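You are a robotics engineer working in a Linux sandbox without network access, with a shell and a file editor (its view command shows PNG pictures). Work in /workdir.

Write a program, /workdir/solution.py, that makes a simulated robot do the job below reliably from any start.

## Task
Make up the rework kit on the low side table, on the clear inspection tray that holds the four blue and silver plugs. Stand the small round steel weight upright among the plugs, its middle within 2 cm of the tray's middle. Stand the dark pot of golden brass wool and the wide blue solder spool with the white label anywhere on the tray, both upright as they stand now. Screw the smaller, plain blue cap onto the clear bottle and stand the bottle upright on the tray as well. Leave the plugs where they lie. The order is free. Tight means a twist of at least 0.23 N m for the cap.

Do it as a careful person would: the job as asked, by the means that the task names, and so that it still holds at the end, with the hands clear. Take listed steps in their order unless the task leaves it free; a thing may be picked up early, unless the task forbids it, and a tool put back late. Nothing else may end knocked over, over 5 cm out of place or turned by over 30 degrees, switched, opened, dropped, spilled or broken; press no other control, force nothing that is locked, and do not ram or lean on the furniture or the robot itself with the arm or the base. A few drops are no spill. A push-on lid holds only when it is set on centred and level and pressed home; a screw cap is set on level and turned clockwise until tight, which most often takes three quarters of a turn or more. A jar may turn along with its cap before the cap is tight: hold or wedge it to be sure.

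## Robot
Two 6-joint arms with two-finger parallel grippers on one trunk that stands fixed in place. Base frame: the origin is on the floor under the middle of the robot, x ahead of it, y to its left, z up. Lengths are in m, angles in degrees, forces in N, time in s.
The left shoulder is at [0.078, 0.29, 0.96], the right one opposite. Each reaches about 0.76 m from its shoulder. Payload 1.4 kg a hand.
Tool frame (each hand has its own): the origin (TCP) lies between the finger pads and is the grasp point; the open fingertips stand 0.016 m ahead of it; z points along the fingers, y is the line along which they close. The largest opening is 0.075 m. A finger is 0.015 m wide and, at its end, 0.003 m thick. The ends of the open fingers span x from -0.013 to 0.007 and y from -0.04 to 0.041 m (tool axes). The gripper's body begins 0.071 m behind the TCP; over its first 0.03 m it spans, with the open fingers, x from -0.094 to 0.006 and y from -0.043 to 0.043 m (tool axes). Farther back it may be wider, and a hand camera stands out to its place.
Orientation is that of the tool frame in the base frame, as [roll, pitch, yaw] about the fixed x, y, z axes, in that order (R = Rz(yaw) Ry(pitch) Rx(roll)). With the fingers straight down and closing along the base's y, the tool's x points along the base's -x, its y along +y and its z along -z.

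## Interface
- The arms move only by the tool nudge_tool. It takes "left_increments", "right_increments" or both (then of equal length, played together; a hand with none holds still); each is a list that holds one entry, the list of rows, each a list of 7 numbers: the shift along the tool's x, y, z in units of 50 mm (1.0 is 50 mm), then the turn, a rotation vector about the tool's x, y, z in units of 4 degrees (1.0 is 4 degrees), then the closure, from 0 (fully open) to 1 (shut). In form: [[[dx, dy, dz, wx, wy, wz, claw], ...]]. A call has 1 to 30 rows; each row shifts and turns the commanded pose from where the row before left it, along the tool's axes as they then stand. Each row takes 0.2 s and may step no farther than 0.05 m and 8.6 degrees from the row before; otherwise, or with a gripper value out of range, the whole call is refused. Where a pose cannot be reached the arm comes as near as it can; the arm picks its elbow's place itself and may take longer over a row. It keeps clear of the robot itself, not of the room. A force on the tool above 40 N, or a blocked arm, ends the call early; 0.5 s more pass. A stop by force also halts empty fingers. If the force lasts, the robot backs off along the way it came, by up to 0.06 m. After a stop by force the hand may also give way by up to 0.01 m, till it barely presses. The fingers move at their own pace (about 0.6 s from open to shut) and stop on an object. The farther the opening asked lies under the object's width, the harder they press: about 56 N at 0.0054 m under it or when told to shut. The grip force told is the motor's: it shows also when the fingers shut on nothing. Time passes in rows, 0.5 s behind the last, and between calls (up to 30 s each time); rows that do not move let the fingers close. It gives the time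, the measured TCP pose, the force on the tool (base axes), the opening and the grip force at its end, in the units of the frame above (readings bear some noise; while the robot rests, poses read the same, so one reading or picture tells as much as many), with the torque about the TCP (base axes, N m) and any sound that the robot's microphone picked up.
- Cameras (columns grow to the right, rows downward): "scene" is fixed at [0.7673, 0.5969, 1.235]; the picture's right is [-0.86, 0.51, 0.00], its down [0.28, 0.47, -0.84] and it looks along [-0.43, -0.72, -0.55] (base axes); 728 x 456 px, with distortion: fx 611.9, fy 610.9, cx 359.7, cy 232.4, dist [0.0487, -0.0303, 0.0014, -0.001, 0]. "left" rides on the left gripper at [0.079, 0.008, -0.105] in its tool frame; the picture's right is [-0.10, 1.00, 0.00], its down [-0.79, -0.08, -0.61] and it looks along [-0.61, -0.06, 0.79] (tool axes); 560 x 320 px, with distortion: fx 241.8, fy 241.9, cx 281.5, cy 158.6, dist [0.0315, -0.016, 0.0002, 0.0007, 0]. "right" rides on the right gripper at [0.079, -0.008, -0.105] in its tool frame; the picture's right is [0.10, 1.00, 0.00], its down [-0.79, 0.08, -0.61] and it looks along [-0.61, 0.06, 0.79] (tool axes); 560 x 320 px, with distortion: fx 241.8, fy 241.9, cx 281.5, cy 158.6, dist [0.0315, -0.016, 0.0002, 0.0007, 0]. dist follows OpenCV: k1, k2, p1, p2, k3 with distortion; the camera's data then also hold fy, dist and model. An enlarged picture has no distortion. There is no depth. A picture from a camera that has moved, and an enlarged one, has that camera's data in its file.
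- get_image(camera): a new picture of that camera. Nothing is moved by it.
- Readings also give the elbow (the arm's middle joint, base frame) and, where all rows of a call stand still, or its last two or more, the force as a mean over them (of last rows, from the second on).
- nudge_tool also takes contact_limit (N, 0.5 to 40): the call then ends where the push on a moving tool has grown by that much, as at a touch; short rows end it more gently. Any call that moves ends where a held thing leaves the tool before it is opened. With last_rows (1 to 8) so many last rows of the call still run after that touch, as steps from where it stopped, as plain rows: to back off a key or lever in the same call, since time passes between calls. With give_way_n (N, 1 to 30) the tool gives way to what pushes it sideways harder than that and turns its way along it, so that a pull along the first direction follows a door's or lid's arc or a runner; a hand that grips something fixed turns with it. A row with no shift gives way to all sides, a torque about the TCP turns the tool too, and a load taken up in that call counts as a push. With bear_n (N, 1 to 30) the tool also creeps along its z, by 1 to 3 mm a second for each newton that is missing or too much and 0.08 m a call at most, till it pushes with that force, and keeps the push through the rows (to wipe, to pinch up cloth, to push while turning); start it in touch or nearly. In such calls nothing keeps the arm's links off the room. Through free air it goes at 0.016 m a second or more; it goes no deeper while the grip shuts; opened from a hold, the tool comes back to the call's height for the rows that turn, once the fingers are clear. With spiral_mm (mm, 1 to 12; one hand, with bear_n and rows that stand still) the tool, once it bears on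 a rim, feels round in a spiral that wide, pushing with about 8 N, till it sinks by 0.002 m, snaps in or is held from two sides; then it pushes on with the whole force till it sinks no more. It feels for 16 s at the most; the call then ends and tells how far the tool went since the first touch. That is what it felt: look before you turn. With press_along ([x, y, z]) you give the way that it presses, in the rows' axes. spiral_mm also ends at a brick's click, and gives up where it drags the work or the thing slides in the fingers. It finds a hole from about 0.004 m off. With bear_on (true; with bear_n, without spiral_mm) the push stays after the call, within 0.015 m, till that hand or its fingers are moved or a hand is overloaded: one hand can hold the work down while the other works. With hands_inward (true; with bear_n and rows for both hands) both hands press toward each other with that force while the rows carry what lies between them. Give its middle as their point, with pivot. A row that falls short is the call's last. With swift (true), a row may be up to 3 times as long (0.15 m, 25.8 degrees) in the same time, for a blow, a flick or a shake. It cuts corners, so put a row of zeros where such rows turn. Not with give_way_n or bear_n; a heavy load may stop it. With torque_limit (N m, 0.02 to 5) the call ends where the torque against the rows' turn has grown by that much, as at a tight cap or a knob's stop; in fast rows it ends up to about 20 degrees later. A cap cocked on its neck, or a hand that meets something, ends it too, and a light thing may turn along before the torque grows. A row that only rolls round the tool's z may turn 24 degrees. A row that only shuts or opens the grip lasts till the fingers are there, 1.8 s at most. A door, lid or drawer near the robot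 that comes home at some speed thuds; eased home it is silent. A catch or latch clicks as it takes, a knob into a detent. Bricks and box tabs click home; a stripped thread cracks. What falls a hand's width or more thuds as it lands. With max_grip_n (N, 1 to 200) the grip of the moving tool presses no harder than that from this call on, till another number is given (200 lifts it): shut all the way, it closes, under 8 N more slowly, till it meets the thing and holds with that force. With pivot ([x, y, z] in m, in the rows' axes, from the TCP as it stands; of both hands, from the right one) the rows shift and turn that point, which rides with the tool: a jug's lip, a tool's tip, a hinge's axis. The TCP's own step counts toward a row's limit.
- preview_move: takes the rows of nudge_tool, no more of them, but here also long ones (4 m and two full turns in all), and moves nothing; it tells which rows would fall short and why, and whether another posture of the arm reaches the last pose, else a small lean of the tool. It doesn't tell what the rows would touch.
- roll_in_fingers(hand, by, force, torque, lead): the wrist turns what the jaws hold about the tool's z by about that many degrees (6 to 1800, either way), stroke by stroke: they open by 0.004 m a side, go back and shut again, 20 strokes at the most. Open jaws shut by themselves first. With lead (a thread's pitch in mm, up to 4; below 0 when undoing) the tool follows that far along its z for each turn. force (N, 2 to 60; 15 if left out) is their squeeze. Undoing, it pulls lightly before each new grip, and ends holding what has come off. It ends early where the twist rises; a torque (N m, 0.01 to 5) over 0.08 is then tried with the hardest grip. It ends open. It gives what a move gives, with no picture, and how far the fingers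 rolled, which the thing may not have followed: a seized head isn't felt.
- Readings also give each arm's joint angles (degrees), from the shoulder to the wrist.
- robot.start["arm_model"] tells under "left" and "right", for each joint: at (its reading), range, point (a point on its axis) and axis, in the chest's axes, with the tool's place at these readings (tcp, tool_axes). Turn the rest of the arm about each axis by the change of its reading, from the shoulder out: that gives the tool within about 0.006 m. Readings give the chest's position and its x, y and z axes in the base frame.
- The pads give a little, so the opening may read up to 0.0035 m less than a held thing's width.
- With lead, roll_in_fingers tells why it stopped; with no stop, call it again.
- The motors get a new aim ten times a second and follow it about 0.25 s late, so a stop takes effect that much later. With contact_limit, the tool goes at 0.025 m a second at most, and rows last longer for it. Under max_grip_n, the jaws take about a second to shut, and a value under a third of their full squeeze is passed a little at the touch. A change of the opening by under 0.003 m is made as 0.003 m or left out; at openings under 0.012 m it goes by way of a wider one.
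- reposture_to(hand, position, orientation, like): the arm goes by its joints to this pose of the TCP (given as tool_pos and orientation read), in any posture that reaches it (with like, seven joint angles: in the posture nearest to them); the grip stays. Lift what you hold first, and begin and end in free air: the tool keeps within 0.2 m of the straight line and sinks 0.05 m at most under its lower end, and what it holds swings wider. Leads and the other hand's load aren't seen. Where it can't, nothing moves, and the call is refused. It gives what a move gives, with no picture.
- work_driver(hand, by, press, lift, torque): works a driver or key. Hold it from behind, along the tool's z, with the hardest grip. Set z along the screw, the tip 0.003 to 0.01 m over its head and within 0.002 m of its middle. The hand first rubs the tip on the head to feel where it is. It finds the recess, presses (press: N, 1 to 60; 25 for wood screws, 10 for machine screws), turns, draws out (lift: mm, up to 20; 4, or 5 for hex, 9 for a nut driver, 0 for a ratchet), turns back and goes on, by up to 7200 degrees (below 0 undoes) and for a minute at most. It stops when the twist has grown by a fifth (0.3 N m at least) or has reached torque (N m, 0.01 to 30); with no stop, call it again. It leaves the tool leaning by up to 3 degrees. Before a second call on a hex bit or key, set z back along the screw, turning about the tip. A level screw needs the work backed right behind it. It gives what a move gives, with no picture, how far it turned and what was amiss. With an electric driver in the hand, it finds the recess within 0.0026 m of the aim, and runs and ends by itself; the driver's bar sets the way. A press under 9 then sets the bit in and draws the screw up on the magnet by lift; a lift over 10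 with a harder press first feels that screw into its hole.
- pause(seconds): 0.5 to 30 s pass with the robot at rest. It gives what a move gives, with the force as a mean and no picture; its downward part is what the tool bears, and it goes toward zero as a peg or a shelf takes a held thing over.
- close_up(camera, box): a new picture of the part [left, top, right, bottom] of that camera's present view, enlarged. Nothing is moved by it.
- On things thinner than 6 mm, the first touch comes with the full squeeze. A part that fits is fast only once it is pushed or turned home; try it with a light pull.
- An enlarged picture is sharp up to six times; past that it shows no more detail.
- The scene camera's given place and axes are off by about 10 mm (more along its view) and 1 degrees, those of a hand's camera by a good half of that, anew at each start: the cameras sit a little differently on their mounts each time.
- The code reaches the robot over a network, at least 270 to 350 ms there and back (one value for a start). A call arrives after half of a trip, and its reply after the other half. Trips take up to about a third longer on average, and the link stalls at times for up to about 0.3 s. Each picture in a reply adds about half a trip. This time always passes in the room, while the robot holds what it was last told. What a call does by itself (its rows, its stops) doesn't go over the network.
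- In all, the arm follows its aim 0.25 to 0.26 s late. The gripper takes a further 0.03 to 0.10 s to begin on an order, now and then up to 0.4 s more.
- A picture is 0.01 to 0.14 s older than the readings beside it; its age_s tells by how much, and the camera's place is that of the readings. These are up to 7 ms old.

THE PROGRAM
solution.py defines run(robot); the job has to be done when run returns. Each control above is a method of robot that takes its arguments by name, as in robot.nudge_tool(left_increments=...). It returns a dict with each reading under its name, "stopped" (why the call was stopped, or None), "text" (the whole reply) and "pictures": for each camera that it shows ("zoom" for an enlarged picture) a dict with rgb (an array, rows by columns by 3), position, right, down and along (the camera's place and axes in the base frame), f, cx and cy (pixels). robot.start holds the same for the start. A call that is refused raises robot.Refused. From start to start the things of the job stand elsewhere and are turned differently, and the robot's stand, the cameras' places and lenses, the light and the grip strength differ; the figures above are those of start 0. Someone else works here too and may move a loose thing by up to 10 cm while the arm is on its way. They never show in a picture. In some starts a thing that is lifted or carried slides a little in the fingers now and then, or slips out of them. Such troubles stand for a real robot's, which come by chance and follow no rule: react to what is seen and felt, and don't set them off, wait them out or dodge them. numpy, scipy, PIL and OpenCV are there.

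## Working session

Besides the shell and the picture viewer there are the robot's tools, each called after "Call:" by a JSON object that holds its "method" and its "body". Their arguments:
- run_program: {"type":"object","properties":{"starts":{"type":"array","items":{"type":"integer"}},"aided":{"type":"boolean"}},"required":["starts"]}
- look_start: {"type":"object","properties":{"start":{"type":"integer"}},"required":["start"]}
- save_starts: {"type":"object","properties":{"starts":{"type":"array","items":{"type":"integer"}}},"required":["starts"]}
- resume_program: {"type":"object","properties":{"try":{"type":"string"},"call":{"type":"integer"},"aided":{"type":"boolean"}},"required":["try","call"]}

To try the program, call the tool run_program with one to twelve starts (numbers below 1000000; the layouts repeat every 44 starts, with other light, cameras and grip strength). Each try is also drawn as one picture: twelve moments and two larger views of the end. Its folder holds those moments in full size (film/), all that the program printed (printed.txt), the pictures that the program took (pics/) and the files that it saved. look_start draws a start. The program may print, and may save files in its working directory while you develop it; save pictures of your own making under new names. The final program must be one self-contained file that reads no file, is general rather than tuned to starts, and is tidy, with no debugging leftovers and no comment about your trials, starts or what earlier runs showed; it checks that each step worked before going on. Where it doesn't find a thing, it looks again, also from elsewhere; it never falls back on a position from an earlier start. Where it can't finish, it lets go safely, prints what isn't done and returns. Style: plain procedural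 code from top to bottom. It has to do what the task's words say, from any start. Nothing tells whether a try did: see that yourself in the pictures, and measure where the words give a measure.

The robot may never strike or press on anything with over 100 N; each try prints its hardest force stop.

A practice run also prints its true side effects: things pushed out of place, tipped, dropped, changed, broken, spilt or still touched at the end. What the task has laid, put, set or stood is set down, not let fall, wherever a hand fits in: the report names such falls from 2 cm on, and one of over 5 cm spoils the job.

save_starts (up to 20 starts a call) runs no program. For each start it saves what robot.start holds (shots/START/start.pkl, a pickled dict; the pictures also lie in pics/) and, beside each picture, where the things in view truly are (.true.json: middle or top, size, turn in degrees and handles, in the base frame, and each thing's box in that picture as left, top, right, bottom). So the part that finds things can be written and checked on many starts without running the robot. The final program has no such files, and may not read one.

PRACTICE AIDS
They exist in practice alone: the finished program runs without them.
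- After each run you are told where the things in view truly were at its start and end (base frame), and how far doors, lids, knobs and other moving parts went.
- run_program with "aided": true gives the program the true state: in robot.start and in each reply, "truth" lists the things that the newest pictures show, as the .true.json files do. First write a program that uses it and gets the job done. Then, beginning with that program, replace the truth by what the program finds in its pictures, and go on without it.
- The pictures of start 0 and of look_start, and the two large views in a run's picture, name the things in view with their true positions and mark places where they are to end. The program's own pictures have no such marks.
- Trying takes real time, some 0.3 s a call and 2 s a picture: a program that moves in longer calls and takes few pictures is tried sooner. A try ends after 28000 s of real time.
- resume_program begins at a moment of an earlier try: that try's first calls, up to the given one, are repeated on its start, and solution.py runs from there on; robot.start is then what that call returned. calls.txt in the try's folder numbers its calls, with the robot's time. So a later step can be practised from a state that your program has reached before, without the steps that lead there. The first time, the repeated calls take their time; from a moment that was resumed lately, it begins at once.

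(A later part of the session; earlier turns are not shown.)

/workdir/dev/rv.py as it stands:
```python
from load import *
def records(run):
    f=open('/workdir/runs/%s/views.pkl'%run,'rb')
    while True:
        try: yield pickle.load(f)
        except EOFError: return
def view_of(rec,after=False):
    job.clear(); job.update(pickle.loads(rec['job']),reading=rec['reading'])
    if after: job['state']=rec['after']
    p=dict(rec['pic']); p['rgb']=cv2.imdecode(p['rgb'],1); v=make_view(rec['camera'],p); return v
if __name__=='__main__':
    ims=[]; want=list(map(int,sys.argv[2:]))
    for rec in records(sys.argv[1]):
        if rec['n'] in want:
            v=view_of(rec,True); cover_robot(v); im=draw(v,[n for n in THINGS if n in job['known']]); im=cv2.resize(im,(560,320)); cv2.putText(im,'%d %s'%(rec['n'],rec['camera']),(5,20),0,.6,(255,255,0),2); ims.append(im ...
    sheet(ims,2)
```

```bash
cd /workdir; cat src/f_look.py
```

```text
# ----------------------------------------------------------------------------------------------
# Looking
# ----------------------------------------------------------------------------------------------
SEARCH_ORDER = ("tray", "spool", "pot", "cap", "capped bottle", "bottle", "weight")
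WORKSPACE = np.array([0.55, -0.02, TABLE_TOP])

# How a thing that has fallen may have come to rest: leaning on something, or lying on its side.
FALLEN_AXES = [turn(np.radians(lean) * level(angle)) for lean, count in ((15, 8), (30, 8), (90, 20))
               for angle in np.arange(count) * 2 * np.pi / count]


def search_tray(views, centre, reach):
    """The tray's best pose: its four blue plugs suggest poses, and its rim and ribs decide."""
    positions, step = grid(centre, reach, 0.006), np.radians(4)
    yaws, suggested = np.arange(0, np.pi, step), []
    plugs = np.array([(x, y + d, PLUG_TOP - 0.006) for x, y in PLUG_PLACES for d in (-0.01, 0.01)])
    around = np.array([(x + d, y, PLUG_TOP - 0.006) for x, y in PLUG_PLACES for d in (-0.03, 0.03)])
    for view in views:
        pose = camera_pose(view)
        blue = (view["planes"][..., BLUE] > 0.25 * view["planes"][..., GREY] + 8) & (view["covered"] == 0)
        blur = 0.006 * view["f"] / np.linalg.norm(centre - pose[0])
        blue = np.minimum(cv2.GaussianBlur(blue.astype(np.float32), (0, 0), blur), 0.3)
        scores = np.array([[sample(blue, project(view, positions[:, None] + points @ turn(UP * yaw).T, pose)[0]).sum(1)
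                            for points in (plugs, around)] for yaw in yaws])
        scores = scores[:, 0] - scores[:, 1]
        for _ in range(12):
            k, i = np.unravel_index(scores.argmax(), scores.shape)
            suggested.append((positions[i], yaws[k]))
            scores[np.ix_(abs(np.sin(yaws - yaws[k])) < 0.2, np.linalg.norm(positions - positions[i], axis=1) < 0.025)] = -9
    best = (-np.inf, centre, 0.0)
    for position, yaw in suggested:
        near = grid(position, 0.012, 0.004)
        for angle in yaw + np.radians([-6, -3, 0, 3, 6]):
            scores = evidence(views, "tray", near, turn(UP * angle), 0.005)
            best = max(best, (scores.max(), near[scores.argmax()], angle), key=lambda found: found[0])
    return best


def search_machine(views):
    """Finds the machine, which faces the table and stands clear of the robot. Returns the evidence."""
    centre, rough = table_middle() * [1, 1, 0], []
    for yaw in np.radians(np.arange(0, 360, 6)):
        axes = turn(UP * yaw)
        front = max([(point - centre) @ axes[:, 0] for point in table_points()], default=0) + 0.01
        for middle in centre + (grid(np.zeros(3), 0.3, 0.12)[:18] + [front + 0.36, 0, 0]) @ axes.T:
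            robot = -middle @ axes
            if robot[0] < -0.1 or abs(robot[1]) > CABINET_HALF + 0.1:
                near = middle + grid(np.zeros(3), 0.0525, 0.015) @ axes.T
                scores = evidence(views, "machine", near, axes, 0.02)
                rough.append((scores.max(), near[scores.argmax()], yaw))
    best = (-np.inf, centre, 0.0)
    for _, position, rough_yaw in sorted(rough, key=lambda found: -found[0])[:8]:
        for yaw in rough_yaw + np.radians(np.arange(-4, 4.1, 1.0)):
            near = grid(position, 0.027, 0.003)
            scores = evidence(views, "machine", near, turn(UP * yaw), 0.007)
            best = max(best, (scores.max(), near[scores.argmax()], yaw), key=lambda found: found[0])
    put_machine(best[1], turn(UP * best[2]))
    return best[0]


def frame_box(camera, points, margin):
    """The part of a camera's view, in its pixels, that holds these points with a margin (m)."""
    view = dict(job["lens"][camera])
    if camera != "scene":
        position, axes = view["tool"] = read_pose(camera)
        view["place"], view["axes"] = position + axes @ view["place"], axes @ view["axes"]
    pixels, depths = project(view, np.array(points))
    pad = margin * view["f"] / np.maximum(depths, 0.05)[:, None]
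    size = np.array(view["size"], float)
    low, high = np.clip((pixels - pad).min(0), 0, size), np.clip((pixels + pad).max(0), 0, size)
    half = size / 2 * np.clip(((high - low) / size).max(), 0.2, 1)
    middle = np.clip((low + high) / 2, half, size - half)
    return [int(round(value)) for value in np.r_[middle - half, middle + half]]


def note_lenses(start):
    """Keeps each camera's lens, and its place in the base frame or on its tool."""
    job["lens"] = {}
    for camera, picture in start["pictures"].items():
        view = make_view(camera, picture)
        lens = {key: view[key] for key in ("camera", "f", "centre", "place", "axes")}
        if camera != "scene":
            position, axes = view["tool"]
            lens["place"], lens["axes"] = (view["place"] - position) @ axes, axes.T @ view["axes"]
        job["lens"][camera] = dict(lens, size=picture["rgb"].shape[1::-1])


def take(camera, points=None, margin=0.04):
    """A new view from a camera: all of it, or enlarged around some points."""
    box = [0, 0, *job["lens"][camera]["size"]] if points is None else frame_box(camera, points, margin)
    return make_view(camera, job["robot"].close_up(camera=camera, box=box)["pictures"]["zoom"])


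def where_seen(view, name, reach=0.009):
    """Score, share in sight and position of the best match close to a thing's estimate."""
    positions = grid(place_of(name), reach, 0.0015)
    scores, shares = match(view, name, positions, axes_of(name), 0.002)
    best = scores.argmax()
    return scores[best], shares[best], positions[best]


def absorb(view):
    """Updates the estimate from a view, and notes the things that it shows where they should be."""
    start, names = job["state"].copy(), [name for name in THINGS if name in job["known"]]
    fingers = [] if view["camera"] == "scene" else ["fingers"]
    view["covered"], view["fields"] = view["border"].copy(), {}
    if fingers and job["cover"].diagonal()[SLOT[view["camera"] + " mount"]][:3].max() > 0.002 ** 2:
        align(view, fingers)
        refine(view, fingers, start)
        start, fingers = job["state"].copy(), []
    view["fields"] = {}
    cover_robot(view)
    view["seen"] = []
    if not names:
        return
    align(view, names)
    seen, eye = view["seen"], camera_pose(view)[0]
    for name in names:
        score, share, position = where_seen(view, name)
        sideways = np.linalg.norm(np.cross(position - place_of(name), unit(position - eye)))
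        if score > CHANCE[name] * min(share / 0.6, 1) and share > 0.25 and sideways < 0.005:
            seen.append(name)
    if seen:
        refine(view, seen + fingers, start)
    else:
        job["state"] = start


def take_all(points=None, margin=0.07):
    """Views from all cameras, enlarged around these points or else around all that is on the table."""
    if points is None:
        points = [place_of(name) + 0.08 * UP for name in job["known"]] + table_points() + list(job["lost"].values())
    return [take(camera, points, margin) for camera in CAMERAS]


def search_near(views, name, centre, reach, may_lean=False):
    """The best evidence, position and axes of a thing within reach of a centre."""
    if name == "tray":
        score, position, yaw = search_tray(views, centre, reach)
        return score, position, turn(UP * yaw)
    finds = [search(views, name, centre, reach, np.eye(3), 0.003)]
    if may_lean:
        for axes in FALLEN_AXES:
            score, position, _ = search(views, name, centre, reach / 3, axes, 0.004)
            finds.append((score - 0.2, position, axes))
    if name == "cap" and "bottle" in standing():
        for height in np.linspace(CAP_SEAT, NECK_TOP, 5):
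            feet = grid(place_of("bottle") + height * UP, 0.006, 0.002)
            scores = evidence(views, name, feet, np.eye(3), 0.003)
            finds.append((scores.max(), feet[scores.argmax()], np.eye(3)))
    return max(finds, key=lambda found: found[0])


def enter(views, name, position, axes):
    """Enters a thing that has been found, and fits it to the views."""
    if axes[2, 2] < 0.99:
        job["fallen"].add(name)
    height, lean = (0.004, 0.12) if name in job["fallen"] else (0.0003, 0.002)
    put(name, position, axes, [0.008, 0.008, height, lean, lean, 0.03 if name == "tray" else lean])
    for view in views:
        absorb(view)


def follow_up(views):
    """Searches for what the views don't show in its place. Tells whether all is as it was.

    It takes more to doubt a thing that some views do show, that has been set on the tray, or that was doubted before.
    """
    unchanged = True
    for name in standing():
        position = place_of(name)
        here = evidence(views, name, grid(position, 0.003, 0.0015), axes_of(name), 0.003).max()
        if here > FOUND:
            continue
        trust = 0.3 * (sum(name in view["seen"] for view in views) + is_placed(name))
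        score, elsewhere, axes = search_near(views, name, np.r_[position[:2], TABLE_TOP], 0.12, name in job["fallen"])
        if score > max(FOUND, 0.2 + trust) and np.linalg.norm(elsewhere - position) > 0.009:
            print(f"The {name} has moved.")
            enter(views, name, elsewhere, axes)
            unchanged = False
        elif here < -0.2 - trust - 0.2 * job["doubted"].count(name):
            print(f"The {name} is not seen where it was.")
            job["doubted"].append(name)
            mark_lost(name)
            unchanged = False
    return unchanged


def review():
    """Looks with all cameras. Returns the things that each saw in their places, and whether all is as it was."""
    views = take_all()
    for view in views:
        absorb(view)
    return {view["camera"]: view["seen"] for view in views}, follow_up(views)


def search_lost(views, least, may_lean=False):
    """Searches the views for all that is lost, and enters what has at least this evidence."""
    for name in [name for name in SEARCH_ORDER if name in job["lost"]]:
        reach = 0.3 if name == "tray" else 0.36
        score, position, axes = search_near(views, name, job["lost"][name], reach, may_lean or name in job["fallen"])
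        if score > least:
            enter(views, name, position, axes)


def find_lost():
    """Looks for all that is lost, from ever more places. Tells whether all is found."""
    views = []
    for attempt in range(7):
        if not job["lost"]:
            break
        if attempt:
            idle = [hand for hand in HANDS if not load_of(hand)]
            hand, point = idle[attempt % len(idle)], next(iter(job["lost"].values()))
            if len(idle) > 1:
                park(other_hand(hand))
            point = point + (attempt > 2) * 0.12 * level(np.array(1.6 * attempt))
            any(travel(hand, way) for way in viewing_ways(hand, point)[:4])
        if attempt == 3 and not job["tight"] and "capped bottle" in job["lost"]:
            job["lost"].update(dict.fromkeys(("cap", "bottle"), job["lost"].pop("capped bottle")))
        new_views = [take(hand)] if attempt else take_all(margin=0.16)
        for view in new_views:
            absorb(view)
        views = views[-4:] + new_views
        search_lost(views, FOUND + 0.15 - 0.03 * attempt, attempt > 2)
        if attempt and (attempt == 6 or not job["lost"]):
            park(hand)
    return not job["lost"]


def survey(start):
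    """Finds the machine, the tray and the things, and the errors of the arms and cameras."""
    note_lenses(start)
    views = [make_view(camera, start["pictures"][camera]) for camera in CAMERAS]
    cover_robot(views[0])
    job["lost"] = dict.fromkeys(("tray", "spool", "pot", "cap"), WORKSPACE)
    for name in list(job["lost"]):
        score, position, axes = search_near(views[:1], name, WORKSPACE, 0.3 if name == "tray" else 0.36)
        if score > 0.05:
            put(name, position, axes)
    for view in views:
        absorb(view)
    # Leaning about its own place, a hand draws its wrist back from whatever may hang above the table.
    starts = {hand: present_way(hand) for hand in HANDS}
    for headings in ((-20, -5), (-40, -35), (5, 25)):
        for hand, heading in zip(HANDS, headings):
            move(hand, [np.r_[starts[hand][:3] - 0.03 * UP, heading, 30]])
        for hand in HANDS:
            views.append(take(hand))
            absorb(views[-1])
        search_lost(views, FOUND)
        if search_machine(views) > 0.8:
            break
    job["lost"].update(bottle=table_middle(), weight=table_middle())
    for hand in HANDS:
        park(hand)
    views += take_all(margin=0.16)
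    for view in views[-3:]:
        absorb(view)
    follow_up(views[-5:])
    search_machine(views)
    search_lost(views[-5:], FOUND)
    find_lost()
```

```bash
cd /workdir; cat src/g_act.py src/h_cap.py src/z_run.py
```

```text
# ----------------------------------------------------------------------------------------------
# Taking things up and setting them down
# ----------------------------------------------------------------------------------------------
SLIDE = np.array([0.003, 0.0005, 0.003, 0.005, 0.05, 0.005])


def plan_entries(hand, name, way, opening):
    """How the open hand may come to a way at a thing, or leave it: from above or from the side, the best first.

    Each entry is two shifts of lift and back: where the hand waits clear of the thing, and from where it goes in.
    """
    is_on_body = "bottle" in name and way[2] < place_of(name)[2] + SHOULDER
    clear = place_of(name)[2] + SHOULDER + 0.018 - way[2] if is_on_body else clearing_lift(name)
    drawn_back = 0.04 * np.sin(np.radians(way[4]))
    entries = [[(clear + more, back), (clear, 0)] for more in (0.03, 0.016, 0.008) for back in (drawn_back, 0)]
    entries += [[(lift, SIDE_GAP + more), (min(lift, 0.01), DRUMS[name][0][0] + 0.014)]
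                for lift in (LIFTS[-1], 0.008) for more in (0.02, 0)]
    entries = np.array(entries)
    shifts = np.concatenate([np.linspace(entries[:, 0], entries[:, 1], 3, axis=1),
                             np.linspace(entries[:, 1], 0.3 * entries[:, 1], 3, axis=1)], 1)
    ways = shifted(way + 0 * shifts[..., :1], shifts[..., 0], shifts[..., 1])
    rooms = np.minimum(room(hand, ways, opening, (name,)).min(1), room(hand, ways[:, 0], opening, in_transit=True) - 0.2)
    return entries[np.argsort(0.03 * np.arange(len(entries)) - np.minimum(rooms, 1.3))]


def come_over(hand, name, way, opening):
    """Brings the open hand near a way at a thing, and sees that the thing is still there.

    Returns the shift from which the hand is to go in, or None.
    """
    grip(hand, opening)
    make_room(hand, way)
    for waiting, near in plan_entries(hand, name, way, opening)[:3]:
        if travel(hand, shifted(way, *waiting)):
            seen, unchanged = review()
            cameras = CAMERAS if name == "capped bottle" else [hand]
            return near if unchanged and any(name in seen[camera] for camera in cameras) else None
    return None


def go_in(hand, name, offset, near):
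    """Puts the open fingers around a thing. The offset is the way less the thing's foot."""
    def way(share, lift=0.0):
        return shifted(offset + np.r_[place_of(name), 0, 0], share * near[0] + lift, share * near[1])

    if move(hand, [way(1.15), way(1.0)], 0.012):
        return False
    absorb(take(hand))
    settle(hand, way(0.95), 0.0015, 3)
    if move(hand, [way(0.0, 0.002)], 0.008):
        return False
    absorb(take(hand))
    for within in (0.002, 0.004):
        settle(hand, way(0.0), within, 2)
        if np.linalg.norm(true_pose(hand)[0] - way(0.0)[:3]) < 0.006:
            return True
    return False


def back_out(hand, name, opening):
    """Opens the fingers and takes them off a thing."""
    grip(hand, opening)
    way = present_way(hand)
    waiting, near = plan_entries(hand, name, way, opening)[0]
    move(hand, [shifted(way, *near), shifted(way, *waiting)], 0.01)


def lifted(hand, way):
    """The way over this one for a hand with a load: as high as there is room, up to what clears the plugs."""
    ways = shifted(np.tile(way, (len(LIFTS), 1)), LIFTS)
    rooms = room(hand, ways, job["reading"][hand + "_grip_width"], standing_under(hand, way), in_transit=True)
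    return ways[np.minimum(rooms, 1.2).argmax()]


def standing_under(hand, way):
    """The bottle is no obstacle to the cap that is put on it or taken off it."""
    return ("bottle",) if load_of(hand) == ["cap"] and way[2] > TABLE_TOP + SHOULDER else ()


def take_up(hand, name, way):
    """Grips a thing and lifts it. Tells whether the hand holds it."""
    offset, opening = way - np.r_[place_of(name), 0, 0], opening_for(name)
    near = come_over(hand, name, way, opening)
    if near is None:
        return False
    if not go_in(hand, name, offset, near) or abs(grip(hand, 0) - GRIPS[name][1]) > 0.006:
        widen(name, [0.003, 0.003, 0, 0, 0, 0])
        back_out(hand, name, opening)
        return False
    # The jaws centre the thing and square it between them.
    (position, tool), foot, axes = true_pose(hand), place_of(name), axes_of(name)
    across = tool[:, 1]
    squared = turn(np.cross(across, axes[:, 2]) * (across @ axes[:, 2])) @ axes
    job["vacated"].append(foot)
    job["held"][name] = hand
    put(name, foot + across * ((position - foot) @ across), squared, [0.002, 0.001, 0.002, 0.01, 0.02, 0.01])
    move(hand, [lifted(hand, way_of(position, tool))], 0.012)
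    return name in job["held"]


def feet_on(anchor, spots):
    """Spots given in the frame of the tray or of the bottle, or else in the base frame."""
    return place_of(anchor) + spots @ axes_of(anchor).T if anchor else spots


def way_to_set(hand, name, foot, lean, skew):
    return ways_to_set(hand, name, foot[None], np.array([lean]), np.array([skew]))[0, 0, 0]


def bring_over(hand, name, anchor, spots, costs):
    """Carries the held thing over one of the spots, and sees how it sits in the fingers.

    Returns that spot, the lean and the skew, or None.
    """
    slide = SLIDE
    for _ in range(4):
        free = np.flatnonzero(has_room(name, feet_on(anchor, spots), 0.003) | (anchor == "bottle"))
        choices = plan_set_down(hand, name, feet_on(anchor, spots[free]), costs[free]) if len(free) else []
        for goal, lean, skew in choices:
            spot = spots[free[goal]]
            way = way_to_set(hand, name, feet_on(anchor, spot), lean, skew)
            make_room(hand, way)
            if travel(hand, lifted(hand, way)):
                break
            if name not in job["held"]:
                return None
        else:
            return None
        widen(name, slide)
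        seen, unchanged = review()
        if not find_lost() or name not in job["held"]:
            return None
        if unchanged and (any(name in names for names in seen.values()) or slide is not SLIDE):
            return spot, lean, skew
        slide = 3 * SLIDE if unchanged else SLIDE
    return None


def let_go(hand, name, foot):
    """Opens the fingers and takes them off a thing that now stands at this foot."""
    del job["held"][name]
    job["fallen"].discard(name)
    put(name, foot, np.eye(3), [0.003, 0.003, 0.001, 0.002, 0.002, 0.002])
    back_out(hand, name, opening_for(name))


def set_down(hand, name, anchor, spots, costs):
    """Stands the held thing on one of the spots. Tells whether it did."""
    choice = bring_over(hand, name, anchor, spots, costs)
    if choice is None:
        return False
    spot, lean, skew = choice

    def way(height):
        return way_to_set(hand, name, feet_on(anchor, spot) + height * UP, lean, skew)

    for attempt in range(3):
        for height in (0.027, 0.009)[attempt > 0:]:
            move(hand, [way(min(height, lifted(hand, way(0))[2] - way(0)[2] - 0.002))], 0.008)
            if name not in job["held"]:
                return False
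            absorb(take(hand))
        above, lag = feel_down(hand, way(0), 0.012)
        if name not in job["held"]:
            return False
        if above < 0.005 * (attempt + 1):
            let_go(hand, name, np.r_[place_of(name)[:2], feet_on(anchor, spot)[2]])
            return True
        move(hand, [shifted(present_way(hand), lag + 0.012)], 0.008)
        if name not in job["held"]:
            return False
        widen(name, SLIDE)
        review()
    return False


def carry(name, anchor, spots, costs):
    """One carry of a thing to one of the spots, or to where it can be gripped anew on the way."""
    plan = plan_carry(name, feet_on(anchor, spots), costs) if len(spots) else None
    if plan is None:
        return False
    hand, way, midway = plan
    if not take_up(hand, name, way):
        job["failed grips"].setdefault(name, []).append((hand, way[4]))
        return False
    job["failed grips"].pop(name, None)
    if midway is not None:
        return set_down(hand, name, None, midway[None], np.zeros(1))
    return seat_cap(hand) if anchor == "bottle" else set_down(hand, name, anchor, spots, costs)


# ----------------------------------------------------------------------------------------------
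# Capping the bottle
# ----------------------------------------------------------------------------------------------
TIGHT_TWIST, LEAST_TURN, CAP_LEAN = 0.5, 250.0, 14.0

# The cap's path onto the neck: share of its lean, shift toward its high side, and height over the neck's top.
CAP_PATH = [(1.0, -0.003, 0.008), (1.0, -0.003, -0.001), (1.0, 0.003, -0.002), (0.5, 0.005, -0.004), (0.0, 0.007, -0.008)]


def join_cap(foot):
    """From here on the bottle at this foot and its cap are one thing."""
    put("capped bottle", foot, np.eye(3), [0.003, 0.003, 0.0003, 0.002, 0.002, 0.002])
    job["known"] -= {"cap", "bottle"}
    job["fallen"] -= {"cap", "bottle"}
    job["turned"] = 0.0


def seat_cap(hand):
    """Hooks the held cap over the neck with its low side, draws it level, lowers it and lets go of it."""
    choice = bring_over(hand, "cap", "bottle", NECK_TOP * UP[None], np.zeros(1))
    if choice is None:
        return False

    def way(lean, share, shift, height):
        flat = way_to_set(hand, "cap", feet_on("bottle", (NECK_TOP + height) * UP), share * lean, choice[2])
        return shifted(flat, -DRUMS["cap"][0][0] * abs(np.sin(np.radians(share * lean))), -np.sign(lean) * shift)

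    def lean_room(lean):
        ways = np.array([way(lean, *stage) for stage in [(1.0, 0.0, 0.018), *CAP_PATH]])
        return min(room(hand, ways, GRIPS["cap"][1], ("bottle",)).min(), 1.2)

    leans = sorted((CAP_LEAN, -CAP_LEAN), key=lean_room, reverse=True)
    leans = [leans[0]] + [lean for lean in leans[1:] if lean_room(lean) > 0.8]
    for attempt in range(6):
        lean = leans[attempt % len(leans)]
        move(hand, [way(lean, 1.0, -0.003, 0.016)], 0.008)
        if "cap" not in job["held"]:
            return False
        for view in take_all([feet_on("bottle", z * UP) for z in (0.1, 0.17)], 0.035):
            absorb(view)
        for stage in CAP_PATH:
            move(hand, [way(lean, *stage)], 0.008)
            if "cap" not in job["held"]:
                return False
        here = present_way(hand)
        above, lag = feel_down(hand, np.r_[here[:2], way(lean, 0.0, 0.0, -0.0105)[2], here[3:]], 0.004)
        if "cap" not in job["held"]:
            return False
        if above < 0:
            foot = np.r_[place_of("cap")[:2], place_of("bottle")[2]]
            del job["held"]["cap"]
            join_cap(foot)
            back_out(hand, "capped bottle", opening_for("cap"))
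            return True
        move(hand, [shifted(present_way(hand), lag + 0.0325 - above)], 0.008)
        widen("bottle", [0.004, 0.004, 0, 0, 0, 0])
        if "cap" not in job["held"]:
            return False
        widen("cap", SLIDE / 2)
        review()
        if job["lost"]:
            return False
    return False


def cap_is_seated():
    if not {"cap", "bottle"} <= set(standing()):
        return False
    return np.linalg.norm(place_of("cap") - feet_on("bottle", CAP_SEAT * UP)) < 0.006 and lean_of("cap") < UPRIGHT


def turned_from(hand, way):
    """How far the hand stands turned clockwise from a way."""
    return (way[3] - present_way(hand)[3] + 180) % 360 - 180


def turn_stroke(capper, start, length):
    """Turns the gripped cap from a way. Returns the angle turned, and whether both wrists felt the cap bind."""
    def twist():
        return (job["reading"][capper + "_moment"][2] - job["reading"][other_hand(capper) + "_moment"][2]) / 2

    idle, gone, is_stiff = twist(), 0.0, False
    for _ in range(20):
        # A stop on torque lets the wrist go slack, so the last part is turned in short steps without one.
        angles = gone + (np.array([2.0, 4.0]) if is_stiff else np.arange(length - gone, 0, -3)[::-1])
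        stopped = move(capper, rolled(start, angles), **({} if is_stiff else {"torque_limit": 0.3}))
        before, gone = gone, turned_from(capper, start)
        if min(twist(), twist() - idle) > TIGHT_TWIST:
            return gone, True
        if gone > length - 3 or "out of reach" in (stopped or ""):
            break
        is_stiff = bool(stopped) or twist() > 0.2 or (is_stiff and gone - before < 2)
    return gone, False


def turn_cap(capper, first, length):
    """Turns the cap stroke by stroke till it binds, and binds again under a new grip. The first way is from the foot."""
    has_bound = False
    for _ in range(int(1000 / length)):
        start = first + np.r_[place_of("capped bottle"), 0, 0]
        settle(capper, start, 0.0015, 2)
        short = max(turned_from(capper, start), 0)
        if short > length / 2 or abs(grip(capper, 0) - GRIPS["cap"][1]) > 0.005:
            return False
        gone, binds = turn_stroke(capper, rolled(start, [short])[0], length - short)
        if binds and job["turned"] + gone < LEAST_TURN:
            # A cap that binds this early sits askew: it is turned back, to be tried again.
            move(capper, rolled(present_way(capper), -np.arange(2.0, max(gone, 0) + 5, 2.0)), torque_limit=1.0)
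            return False
        job["turned"] += gone
        if binds:
            move(capper, rolled(present_way(capper), np.array([-2.0, -4.0])))
        if binds and has_bound and gone < 20:
            return True
        has_bound = binds
        grip(capper, STROKE_OPENING)
        move(capper, rolled(start, np.linspace(short + gone, 0, 6)[1:]))
    return False


def tighten():
    """One hand holds the bottle's body while the other screws the cap down."""
    name = "capped bottle"
    _, capper, *ways = plan_hold(place_of(name))
    holder = other_hand(capper)
    hold, first, last = ways - np.r_[place_of(name), 0, 0]
    job["tried holds"].append(ways[0])
    near = come_over(holder, name, ways[0], FULL_OPENING)
    if near is None:
        return False
    if go_in(holder, name, hold, near) and abs(grip(holder, 0) - 2 * DRUMS[name][0][0]) < 0.006:
        widen(name, [0.002, 0.002, 0, 0.01, 0.01, 0])
        near = come_over(capper, name, first + np.r_[place_of(name), 0, 0], STROKE_OPENING)
        if near is not None:
            job["tight"] = go_in(capper, name, first, near) and turn_cap(capper, first, first[3] - last[3])
            back_out(capper, name, STROKE_OPENING)
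        park(capper)
    back_out(holder, name, FULL_OPENING)
    if name in job["known"]:
        put(name, place_of(name), np.eye(3), [0.004, 0.004, 0.0003, 0.002, 0.002, 0.002])
    return job["tight"]


def take_cap_off():
    """A bottle can't be carried by a cap that only lies on it, so that goes back on the table."""
    foot = place_of("capped bottle")
    job["known"].discard("capped bottle")
    for name, height in (("bottle", 0.0), ("cap", CAP_SEAT)):
        put(name, foot + height * UP, np.eye(3), [0.002, 0.002, 0.001, 0.002, 0.002, 0.002])
    spots = free_spots("cap")
    return carry("cap", None, spots, 3 * np.linalg.norm(spots - foot, axis=1))


def cap_bottle():
    """The next step toward a tight cap: make room for both hands, seat the cap, or tighten it."""
    bottle = "capped bottle" if "capped bottle" in job["known"] else "bottle"
    merit = -np.inf if bottle in job["fallen"] else capping_merit(bottle, place_of(bottle))
    if merit < (0.9 if bottle == "bottle" else -0.5):
        spots, costs = capping_spots(bottle, merit + 0.4)
        if len(spots) and bottle == "capped bottle" and job["turned"] < 45:
            return take_cap_off()
        if len(spots) or merit == -np.inf:
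            return carry(bottle, None, spots, costs)
    return tighten() if bottle == "capped bottle" else carry("cap", "bottle", CAP_SEAT * UP[None], np.zeros(1))


# ----------------------------------------------------------------------------------------------
# The job
# ----------------------------------------------------------------------------------------------
KIT = ("weight", "pot", "spool", "capped bottle")
STEP_WORDS = {"weight": "standing the weight among the plugs", "pot": "standing the pot on the tray",
              "spool": "standing the spool on the tray", "cap": "screwing the cap tight",
              "capped bottle": "standing the bottle on the tray"}


def is_placed(name):
    if name not in KIT or not {name, "tray"} <= set(standing()) or name in job["fallen"] or lean_of(name) > UPRIGHT:
        return False
    offset = abs((place_of(name) - place_of("tray")) @ axes_of("tray"))[:2]
    return np.linalg.norm(offset) < 0.016 if name == "weight" else (offset < TRAY_HALF - DRUMS[name][0][0]).all()


def steps_left():
    steps = [name for name in KIT[:3] if not is_placed(name)] + ["cap"] * (not job["tight"])
    return steps + ["capped bottle"] * (not is_placed("capped bottle"))


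def is_hemmed_in(step):
    return step in SQUAT and max(merits.max() for merits, _ in grips_on(step).values()) < 0.5


def do_step(step):
    if step == "cap":
        return cap_bottle()
    later = [name for name in KIT if name != step and not is_placed(name)]
    return carry(step, "tray", *goal_spots(step, later))


def free_hands():
    """Sets down on the table whatever a hand still holds, and draws both hands back."""
    for name, hand in list(job["held"].items()):
        spots = free_spots(name)
        if not set_down(hand, name, None, spots, 3 * np.linalg.norm(spots - place_of(name), axis=1)) and load_of(hand):
            here = present_way(hand)
            feel_down(hand, here, place_of(name)[2] - TABLE_TOP + 0.012)
            if load_of(hand):
                let_go(hand, name, place_of(name))
                job["fallen"].add(name)
    for hand in sorted(HANDS, key=lambda side: -true_pose(side)[0][0]):
        park(hand)
        if job["claw"][hand] > 0:
            grip(hand, FULL_OPENING)


def take_stock():
    """Brings the estimate of where everything stands up to date."""
    review()
    find_lost()
    if cap_is_seated():
        join_cap(place_of("bottle"))


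def work():
    """Does step after step. One that keeps failing, or whose thing is hemmed in, waits for the others."""
    failures = dict.fromkeys(STEP_WORDS, 0)
    for _ in range(40):
        steps = [step for step in steps_left() if failures[step] < 7 and (job["tight"] or step != "capped bottle")]
        if not steps or job["lost"]:
            return
        step = min(steps, key=lambda step: failures[step] // 2 + is_hemmed_in(step) + 2 * (step == "capped bottle"))
        failures[step] += not do_step(step)
        free_hands()
        take_stock()


def run(robot):
    job.clear()
    job.update(robot=robot, reading=robot.start, tight=False, turned=0.0, vacated=[], doubted=[], random=np.random.default_rng(0),
               lean={hand: np.zeros(6) for hand in HANDS}, claw=dict.fromkeys(HANDS, 0.0))
    job["failed grips"], job["tried holds"] = {}, []
    reset_estimate()
    try:
        survey(robot.start)
        work()
    except robot.Refused as refusal:
        print("The robot refused a call:", refusal)
        free_hands()
    for name in job["lost"]:
        print(f"The {name} could not be found.")
    for step in steps_left():
        print(f"Not done: {STEP_WORDS[step]}.")
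    if not steps_left():
        print("The kit is made up.")
```

```bash
cd /workdir; cp -r src bak/src_0250; grep -n '.\{121,\}' src/*.py; echo; cat dev/build.sh; echo; cat dev/dbg.py; echo; cat dev/x14.py
```

```text
src/b_vision.py:311:            scores = evidence(views, name, feet, axes, step) + 0.25 * (np.linalg.norm((feet - centre)[:, :2], axis=1) < 0.007)
src/c_body.py:87:            blocks += [block((x - a, y - b, 0), (x + a, y + b, top), margin, *pose) for x, y, a, b, top, margin in TRAY_PARTS]
src/d_plan.py:42:        others = [np.maximum(room(hand, shifted(ways, lift, back)[fine], opening, ignore), least) for lift, back, least in shifts]
src/d_plan.py:64:    merits = np.where(askew < 0.14, merits - 4 * askew - abs(skews) / 150 - np.maximum(TILTS, -4 * TILTS)[:, None] / 200, -np.inf)
src/d_plan.py:127:    merits = merits_of(hand, ways_to_set(hand, name, goals, leans, skews), opening_for(name), ignore, clearing_lift(name))
src/d_plan.py:133:        merits[np.ix_(np.linalg.norm(goals - goals[goal], axis=1) < 0.04, leans == leans, abs(skews - skews[skew]) < 20)] = -np.inf
src/d_plan.py:179:            merits = [(set_down_merits(hand, name, on_tray(spots[::2]), later) - costs[::2, None])[:, TILTS <= (56 if name in SQUAT else 90)].max()
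src/d_plan.py:238:            true, read = (fill(capper, *pose_of(sweep), STROKE_OPENING - 0.006) for fill in (arm_spheres, guarded_spheres))
src/d_plan.py:269:    return spots[fine], merits.max(initial=least) - merits[fine] + 2 * np.linalg.norm(spots[fine] - place_of(name), axis=1)
src/d_plan.py:278:    return np.array([swing, np.linalg.norm((way[:3] - ARM_BASE[hand])[:2]), way[2], (way[3] - swing + 180) % 360 - 180, way[4]])
src/d_plan.py:313:        shares = np.clip((ROUTE_SHARES[:, None] * lengths.sum(1)[:, None, None] - lengths.cumsum(1)[:, None]) / lengths[:, None] + 1, 0, 1)
src/d_plan.py:320:        costs = (steps * (1 + fall_risk(hand, routes))).sum(1) - 0.1 * rooms.mean(1) + steps.max(1) + lack.max(1) + 3 * lack.mean(1)
src/d_plan.py:326:        vias = np.concatenate([elite, np.tile(elite, (8, 1, 1)) + noise * spread * np.linspace(0.2, 1, 40)[:, None, None],
src/d_plan.py:327:                               polar[0] + shares * (polar[1] - polar[0]) + noise[:15] * spread + [0, -0.03, 0.03, 0, 0]])
src/e_move.py:75:    return play(hand, [row for pair in zip(aims, aims[1:]) for row in rows_between(*pair, job["claw"][hand], step)], **options)
src/e_move.py:82:        if np.linalg.norm((aim - position) * [1, 1, 0.5]) < within and np.linalg.norm(turn_vector(aim_axes.T @ axes)) < 0.02:
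src/f_look.py:31:            scores[np.ix_(abs(np.sin(yaws - yaws[k])) < 0.2, np.linalg.norm(positions - positions[i], axis=1) < 0.025)] = -9
src/g_act.py:24:    rooms = np.minimum(room(hand, ways, opening, (name,)).min(1), room(hand, ways[:, 0], opening, in_transit=True) - 0.2)
src/h_cap.py:9:CAP_PATH = [(1.0, -0.003, 0.008), (1.0, -0.003, -0.001), (1.0, 0.003, -0.002), (0.5, 0.005, -0.004), (0.0, 0.007, -0.008)]
src/h_cap.py:99:    """Turns the cap stroke by stroke till it binds, and binds again under a new grip. The first way is from the foot."""
src/z_run.py:74:    job.update(robot=robot, reading=robot.start, tight=False, turned=0.0, vacated=[], doubted=[], random=np.random.default_rng(0),

#!/bin/bash
cd /workdir; cat src/[a-z]_*.py dev/dbg.py "$@" > solution.py
if [ -n "$SNAP" ]; then python - <<P >> solution.py
import base64,zlib
print('def restore(robot):\n    import base64,zlib\n    begin(robot); job.update(pickle.loads(zlib.decompress(base64.b64decode(%r))))'%base64.b64encode(zlib.compress(open('$SNAP','rb').read())))
P
fi
python -c "import ast;ast.parse(open('solution.py').read())"; wc -l solution.py



# ---- development only ----
import pickle, time
np.set_printoptions(linewidth=200, suppress=True, precision=1)
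NM={'test weight':'weight','brass wool pot':'pot','solder spool':'spool','brine bottle':'bottle','cap':'cap','parts tray':'tray','inspection machine take-up spool':'reel'}
LOG=[]; TRUTH={}
class Spy:
    def __init__(self, robot):
        self.robot=robot; self.start=robot.start; self.Refused=robot.Refused; self.n=0; self.note(robot.start)
    def note(self, r):
        for t in r.get('truth') or []:
            if t['name'] in NM: TRUTH[NM[t['name']]]=dict(t,n=self.n)
    def __getattr__(self, name):
        def f(**k):
            r=getattr(self.robot,name)(**k); self.n+=1; self.note(r)
            if name=='close_up': self.pic=r['pictures']['zoom']
            if r.get('stopped') and 'torque grew' not in r['stopped']: print('#%d STOP'%self.n,r['stopped'])
            for k in r:
                if 'out of reach' in k: print('#%d SHORT'%self.n,k[:5],r[k])
            if name!='close_up' and ('heard' in r['text'] or 'sound' in r['text']): print('#%d'%self.n,[l for l in r['text'].split('\n') if 'heard' in l or 'sound' in l])
            return r
        return f
def foot(name):
    t=TRUTH[name]; return np.array(t['centre'][:2]+[t['centre'][2]-t['size'][2]/2])
def errs():
    return ' '.join('%s%s'%(n[:3],((place_of(n)-foot(n.split()[-1]))*1e3).round().astype(int)) for n in THINGS if n in job['known'] and n.split()[-1] in TRUTH)
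def tell(*names):
    for n in names:
        t=TRUTH[n]; print('   true',n,t['centre'],'yaw',t.get('yaw'),'tilt',t.get('tilt'),'age',job['robot'].n-t['n'])
def state(hand,tag=''):
    r=job['reading']; p,R=true_pose(hand)
    print('#%d'%job['robot'].n,tag,hand,'tcp',p*1e3,'F',r[hand+'_contact_force'],'M',r[hand+'_moment'],'w',r[hand+'_grip_width'],r[hand+'_grasp_force'])
def trace(tag,hand,name):
    ref='bottle' if name=='cap' and 'bottle' in job['known'] else 'tray'
    print('#%d'%job['robot'].n,tag,name,'est',(place_of(name)-place_of(ref))*1e3, 'true',(foot(name.split()[-1])-foot(ref))*1e3 if TRUTH else '','F',job['reading'][hand+'_contact_force'])
def keep(view,names=None,tag=''):
    return
    im=np.clip(view['colour'],0,255).astype(np.uint8); im[view['covered']>0]//=2
    rows,pixels,normals,scale,depth,slopes,owner=predict(view,names or list(job['known']))
    for q in pixels: cv2.circle(im,np.round(q).astype(int).tolist(),1,(255,0,0),-1)
    cv2.imwrite('k%03d_%s%s.jpg'%(job['robot'].n,view['camera'],tag),im[:,:,::-1])
def traced(name,show=None):
    f=globals()[name]
    def g(*a,**k):
        n=job['robot'].n; t=time.process_time(); r=f(*a,**k)
        print('#%d-%d %s(%s) -> %s %.0fs %s'%(n,job['robot'].n,name,' '.join(str(x) if isinstance(x,str) else str(x*[1e3,1e3,1e3,1,1]//1) for x in a if isinstance(x,str) or getattr(x,'shape',0)==(5,)),show(r) if show else r,time.process_time()-t,errs() if name in('review','survey') else ''))
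        return r
    globals()[name]=g
traced('review',lambda r:'%s %s'%(r[1],' '.join(c[0]+':'+''.join(sorted(n[0] if n!='capped bottle' else 'B' for n in s)) for c,s in r[0].items())))
for _n in('survey','take_up','set_down','go_in','seat_cap','travel','do_step','tighten','find_lost'): traced(_n)
traced('come_over',lambda r:None if r is None else r*1e3)
traced('plan_carry',lambda r:None if r is None else '%s %s %s'%(r[0],r[1]*[1e3,1e3,1e3,1,1]//1,r[2]))
traced('search_machine',lambda r:'%.2f %s'%(r,job['machine'][2][0]*1e3))
_fd=feel_down
def feel_down(hand,way,depth):
    r=_fd(hand,way,depth)
    for n in load_of(hand): trace('touch %.1f %.1f'%(r[0]*1e3,r[1]*1e3),hand,n)
    return r
_mv=move
def move(hand,ways,*a,**k):
    r=_mv(hand,ways,*a,**k)
    if all(job['claw'][h]==1 for h in HANDS): print('#%d   turned %.0f twist %.2f %.2f'%(job['robot'].n,job['turned'],job['reading'][hand+'_moment'][2],job['reading'][other_hand(hand)+'_moment'][2]),bool(r))
    return r
traced('turn_stroke',lambda r:'%.0f %s'%r)
_sn=search_near
def search_near(views,name,centre,reach,*a):
    t=time.process_time(); r=_sn(views,name,centre,reach,*a)
    print('#%d search %s %d views reach %.2f -> %.2f %s lean %.0f'%(job['robot'].n,name,len(views),reach,r[0],r[1]*1e3,np.degrees(np.arccos(min(1,r[2][2,2])))),'%.0fs'%(time.process_time()-t)); return r
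def begin(robot):
    job.clear(); job.update({'failed grips':{},'tried holds':[]},vacated=[],doubted=[],tight=False,turned=0.0,robot=Spy(robot),reading=robot.start,lean={h:np.zeros(6) for h in HANDS},claw={h:0.0 for h in HANDS},random=np.random.default_rng(0)); reset_estimate()
def snapshot(tag):
    pickle.dump({k:v for k,v in job.items() if k not in('robot','reading')},open(tag+'.pkl','wb'))
_run=run
def run(robot):
    try: _run(Spy(robot))
    finally: snapshot('end')
_survey=survey
def survey(start):
    _survey(start); snapshot('survey')
_ts=take_stock
def take_stock():
    _ts(); pickle.dump({k:v for k,v in job.items() if k not in('robot','reading')},open('s%d.pkl'%job['robot'].n,'wb'))
_take=take
def take(*a,**k):
    v=_take(*a,**k); v['n']=job['robot'].n; p=dict(job['robot'].pic); p['rgb']=cv2.imencode('.jpg',p['rgb'],[cv2.IMWRITE_JPEG_QUALITY,95])[1]; v['raw']=p; return v
_absorb=absorb
VIEWS=open('views.pkl','wb'); SC=open('scores.txt','w')
def absorb(view):
    before=pickle.dumps({k:v for k,v in job.items() if k not in('robot','reading')})
    _absorb(view); r=view['seen']
    if 'raw' in view:
        pickle.dump(dict(n=view['n'],camera=view['camera'],pic=view.pop('raw'),job=before,after=job['state'],reading={k:v for k,v in job['reading'].items() if k not in('pictures','text')},truth=dict(TRUTH)),VIEWS); VIEWS.flush()
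        SC.write('%d %s %s\n'%(view['n'],view['camera'],' '.join('%s%s:%.2f/%.1f'%('+' if n in r else '-',n.replace('capped ','C')[:3],*where_seen(view,n)[:2]) for n in THINGS if n in job['known']))); SC.flush()
    return r
_print=print; LOGF=open('log.txt','w')
def print(*a,**k):
    _print(*a,file=LOGF,flush=True)
    if not str(a[0]).startswith(('#',' ')) or 'STOP' in str(a[0]) or 'SHORT' in str(a[0]): _print(*a)

_tu=take_up; DROPPED=set()
def take_up(hand,name,way):
    ok=_tu(hand,name,way)
    k=int(round(TRUTH['tray']['centre'][0]*1000)) if 'k' not in job else job['k']; job['k']=k
    want={610:('weight','capped bottle'),530:('bottle','cap'),641:('spool','capped bottle'),629:('pot','weight','cap'),653:('capped bottle',),663:('bottle','weight')}.get(k,('capped bottle',))
    if ok and name in want and name not in DROPPED:
        DROPPED.add(name); w=present_way(hand); lean={'weight':45,'cap':40,'spool':30,'pot':30}.get(name,38)
        s=-1 if w[4]>30 else 1
        move(hand,[w+[0,0,-.02*('bottle' in name),0,s*lean]],.012)
        mark_lost(name); del job['held'][name]; job['fallen'].add(name); grip(hand,.075); job['robot'].pause(seconds=2); print('DROPPED',name); take('scene'); tell(name.split()[-1])
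        move(hand,[shifted(present_way(hand),.05)]); return False
    return ok
```

```bash
cd /workdir; cat dev/fs.py; echo ------; cat dev/p1.py; echo -----; cat dev/sum.py; ls runs/035_start46 runs/035_start46/pics | head -60
```

```text
from rv import *
def views_of(run,ns):
    vs=[]
    for rec in records(run):
        if rec['n'] in ns:
            v=view_of(rec,True); cover_robot(v); vs.append(v); last=rec
    return vs,last
def polish(views,name,found):
    _,foot,axes=found; middle=foot+axes[:,2]*max(d[2] for d in DRUMS[name])/2; best=(-9,foot,axes)
    for yaw in np.radians(np.arange(-12,13,4) if axes[2,2]<.99 else [0]):
        a=turn(UP*yaw)@axes; feet=resting(name,grid(middle,.006,.0015),a); s=evidence(views,name,feet,a,.003)
        best=max(best,(s.max(),feet[s.argmax()],a),key=lambda f:f[0])
    return best
if __name__=='__main__':
  for name,run,ns in [('weight','035_start13',[30,31,32]),('weight','035_start13',[32,34,37,40,43]),('weight','035_start13',[47,48,49]),('weight','035_start13',[78,79,80]),('weight','035_start52',[34,35,36]),('weight','035_start52',[34,35,36,38,41]),('weight','034_start53',[29,30,31]),('weight','034_start53',[61,62,63]),('weight','034_start54',[40,41,42]),('weight','034_start13',[325,326,327]),('capped bottle','035_start45',[282,283,284]),('capped bottle','035_start46',[258,259,260]),('capped bottle','034_start13',[291,292,293])]:
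    vs,rec=views_of(run,ns); T=rec['truth']; t=T[name.split()[-1]]; c=np.array(t['centre'])+place_of('tray')-np.r_[T['tray']['centre'][:2],.66]; job['known'].discard(name)
    cen=np.r_[c[:2]+[.02,.015],.66]; t0=time.time()
    F=[search(vs,name,cen,.12,a,.004) for a in FALLEN_AXES]; F.sort(key=lambda f:-f[0])
    up=search(vs,name,cen,.12,np.eye(3),.003); h=max(d[2] for d in DRUMS[name])/2
    sh=lambda f:'%.2f/%d/%d'%(f[0],np.degrees(np.arccos(min(1,f[2][2,2]))),1e3*np.linalg.norm((f[1]+h*f[2][:,2]-c)[:2]))
    print(name,run,ns,'tilt',t.get('tilt'),'up',sh(up),sh(polish(vs,name,up)),'|',' '.join(sh(f)+'>'+sh(polish(vs,name,f)) for f in F[:5]),'%.0fs'%(time.time()-t0),flush=True)
------
# whole job on an ideal robot, without pictures
import load
from pl import *
G=load.__dict__
OUT=[]; ST={}
def setpose(h,p,R): job['reading'][h+'_tool_pos']=p; job['reading'][h+'_orientation']=Rotation.from_matrix(R).as_euler('xyz',degrees=True)
def gap(hand,way,opening,ignore):
    p,R=pose_of(way[None]); c,r=arm_spheres(hand,p,R,opening); c=c[0]; best=(1,'')
    for i,(middle,frame,half,margin,rnd) in enumerate(obstacles(ignore)):
        over=abs((c-middle)@frame)
        over=(np.column_stack([np.hypot(over[:,0],over[:,1]),over[:,2]])-half[1:]) if rnd else over-half
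        g=(np.linalg.norm(np.maximum(over,0),axis=1)+np.minimum(over.max(1),0)-r)/margin
        if g.min()<best[0]: best=(g.min(),'m%d/s%d'%(margin*1e3,g.argmin()-len(r)))
    return best
def order(control,**a):
    rd=job['reading']; rd['stopped']=None; ST['calls']+=1
    for h in HANDS:
        if h+'_increments' in a:
            p,R=read_pose(h)
            for row in a[h+'_increments'][0]:
                assert np.linalg.norm(row[:3])<=1 and np.linalg.norm(row[3:6])*4<=8.6,row
                p=p+R@np.array(row[:3])*.05; R=R@turn(np.radians(4*np.array(row[3:6]))); ST['rows']+=1
                near=[n for n in standing() if n!='tray' and np.linalg.norm((place_of(n)-p)[:2])<.06 and p[2]-place_of(n)[2]<DRUMS[n][0][2]+.08]
                g=gap(h,way_of(p,R),rd[h+'_grip_width'],[min(near,key=lambda n:np.linalg.norm((place_of(n)-p)[:2]))] if near and not ST['travel'] else [])
                if p[2]>.69 and not ST.get('fd'): ST['gap']=min(ST['gap'],g)
            setpose(h,p,R); w=.075*(1-row[6])
            if row[6]==1:
                n=(load_of(h) or [min((n for n in standing() if n!='tray'),key=lambda n:np.linalg.norm(place_of(n)+axes_of(n)[:,2]*GRIPS[n][0]-p)*(.2 if n=='capped bottle' else 1))])[0]
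                w=.068 if n=='capped bottle' and p[2]<.76 and lean_of(n)<9 else GRIPS[n][1]
            rd[h+'_grip_width']=w
    return rd
G['order']=order; G['LOST_MOTION']=np.zeros(6)
G['absorb']=lambda v:None; G['take']=lambda *a,**k:None; G['take_all']=lambda *a,**k:[]
G['review']=lambda:({c:set(job['known']) for c in CAMERAS},True)
def tc(capper,first,length):
    holder=other_hand(capper); last=first-[0,0,0,length,0]
    OUT.append('H%s h%d/%d %d..%d t%d'%(capper[0],way_of(*true_pose(holder))[4],(true_pose(holder)[0][2]-.66)*1e3,first[3]-bearing(capper,first+np.r_[place_of('capped bottle'),0,0]),last[3]-bearing(capper,first+np.r_[place_of('capped bottle'),0,0]),first[4])); return True
G['turn_cap']=tc
def wrap(name,post):
    f=G[name]
    def g(*a,**k):
        if name=='travel': ST['travel']=True
        if name in('feel_down','let_go'): ST['fd']=True
        r=f(*a,**k); ST['travel']=False; ST['fd']=False; s=post(r,*a)
        if s: OUT.append(s)
        return r
    G[name]=g
wrap('travel',lambda r,h,w:'' if r else 'NR(%s)'%h[0])
wrap('plan_carry',lambda r,n,*a:'%s:NONE'%n if r is None else '%s%s:%s%d'%(n[:2] if n!='capped bottle' else 'CB','' if r[2] is None else '*',r[0][0],r[1][4]))
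wrap('come_over',lambda r,*a:'NOVER' if r is None else 'side' if r[1]>0 else '')
wrap('bring_over',lambda r,*a:'NOSET' if r is None else 'lean%d'%r[1] if r[1] else '')
wrap('capping_spots',lambda r,n,least:'[%.1f:%d]'%(least-.4,len(r[0])))
def ds(r,step):
    g=ST['gap']; ST['gap']=(1,''); return ('' if r else 'FAIL')+('(%.1f %s)'%g if g[0]<.9 else '')+'|'
wrap('park',lambda r,h,busy=():'MR' if len(busy) else ''); wrap('do_step',ds); wrap('feel_down',lambda *a:''); wrap('let_go',lambda *a:'')
def prepare(s):
    T=setup(s); job['state'][[i for h in HANDS for i in range(STATE_SIZE)[SLOT[h+' sag']]]]=0; OUT.clear(); ST.update(calls=0,rows=0,gap=(1,''),travel=False)
    for h in HANDS:
        w=way_of(*true_pose(h)); setpose(h,*pose_of(np.r_[w[:3]-.03*UP,-20 if h=='left' else -5,30]))
    for h in HANDS: park(h)
    return T
if __name__=='__main__':
  for s in (range(int(sys.argv[1]),44,2) if len(sys.argv)==2 else map(int,sys.argv[2:])):
    t=time.time(); prepare(s); work()
    print(s,' '.join(OUT),steps_left() or '','%d/%d %.0fs'%(ST['calls'],ST['rows'],time.time()-t),flush=True)
-----
import sys,re,glob
for d in sorted(glob.glob('/workdir/runs/%s*'%sys.argv[1]),key=lambda s:int(s.split('start')[-1])):
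    try: L=open(d+'/log.txt').read().split('\n')
    except: continue
    t=[l for l in L if ' turned ' in l and 'twist' in l]
    best=max(t,key=lambda l:float(l.split()[4])-float(l.split()[5])) if t else ''
    f=lambda k:sum(k in l and ('-> False' in l or '-> None' in l) for l in L)
    print(d.split('/')[-1],'|',best.strip(),'| fails: step',f('do_step'),'over',f('come_over'),'go_in',f('go_in'),'travel',f('travel'),'set',f('set_down'),'seat',f('seat_cap'),'tight',f('tighten'),'| touches',' '.join(l.split()[2] for l in L if ' touch ' in l),'| short',sum('SHORT' in l for l in L),'stop',sum('STOP' in l for l in L))
runs/035_start46:
calls.txt
end.pkl
film
film.png
log.txt
pics
printed.txt
s112.pkl
s146.pkl
s231.pkl
s266.pkl
s269.pkl
s272.pkl
s275.pkl
s278.pkl
s281.pkl
s284.pkl
s42.pkl
s77.pkl
scores.txt
solution.py
survey.pkl
views.pkl

runs/035_start46/pics:
000_left.json
000_left.png
000_right.json
000_right.png
000_scene.json
000_scene.png
004_zoom.json
004_zoom.png
005_zoom.json
005_zoom.png
010_zoom.json
010_zoom.png
011_zoom.json
011_zoom.png
012_zoom.json
012_zoom.png
017_zoom.json
017_zoom.png
018_zoom.json
018_zoom.png
019_zoom.json
019_zoom.png
021_zoom.json
021_zoom.png
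024_zoom.json
024_zoom.png
029_zoom.json
029_zoom.png
030_zoom.json
030_zoom.png
031_zoom.json
031_zoom.png
033_zoom.json
033_zoom.png
```

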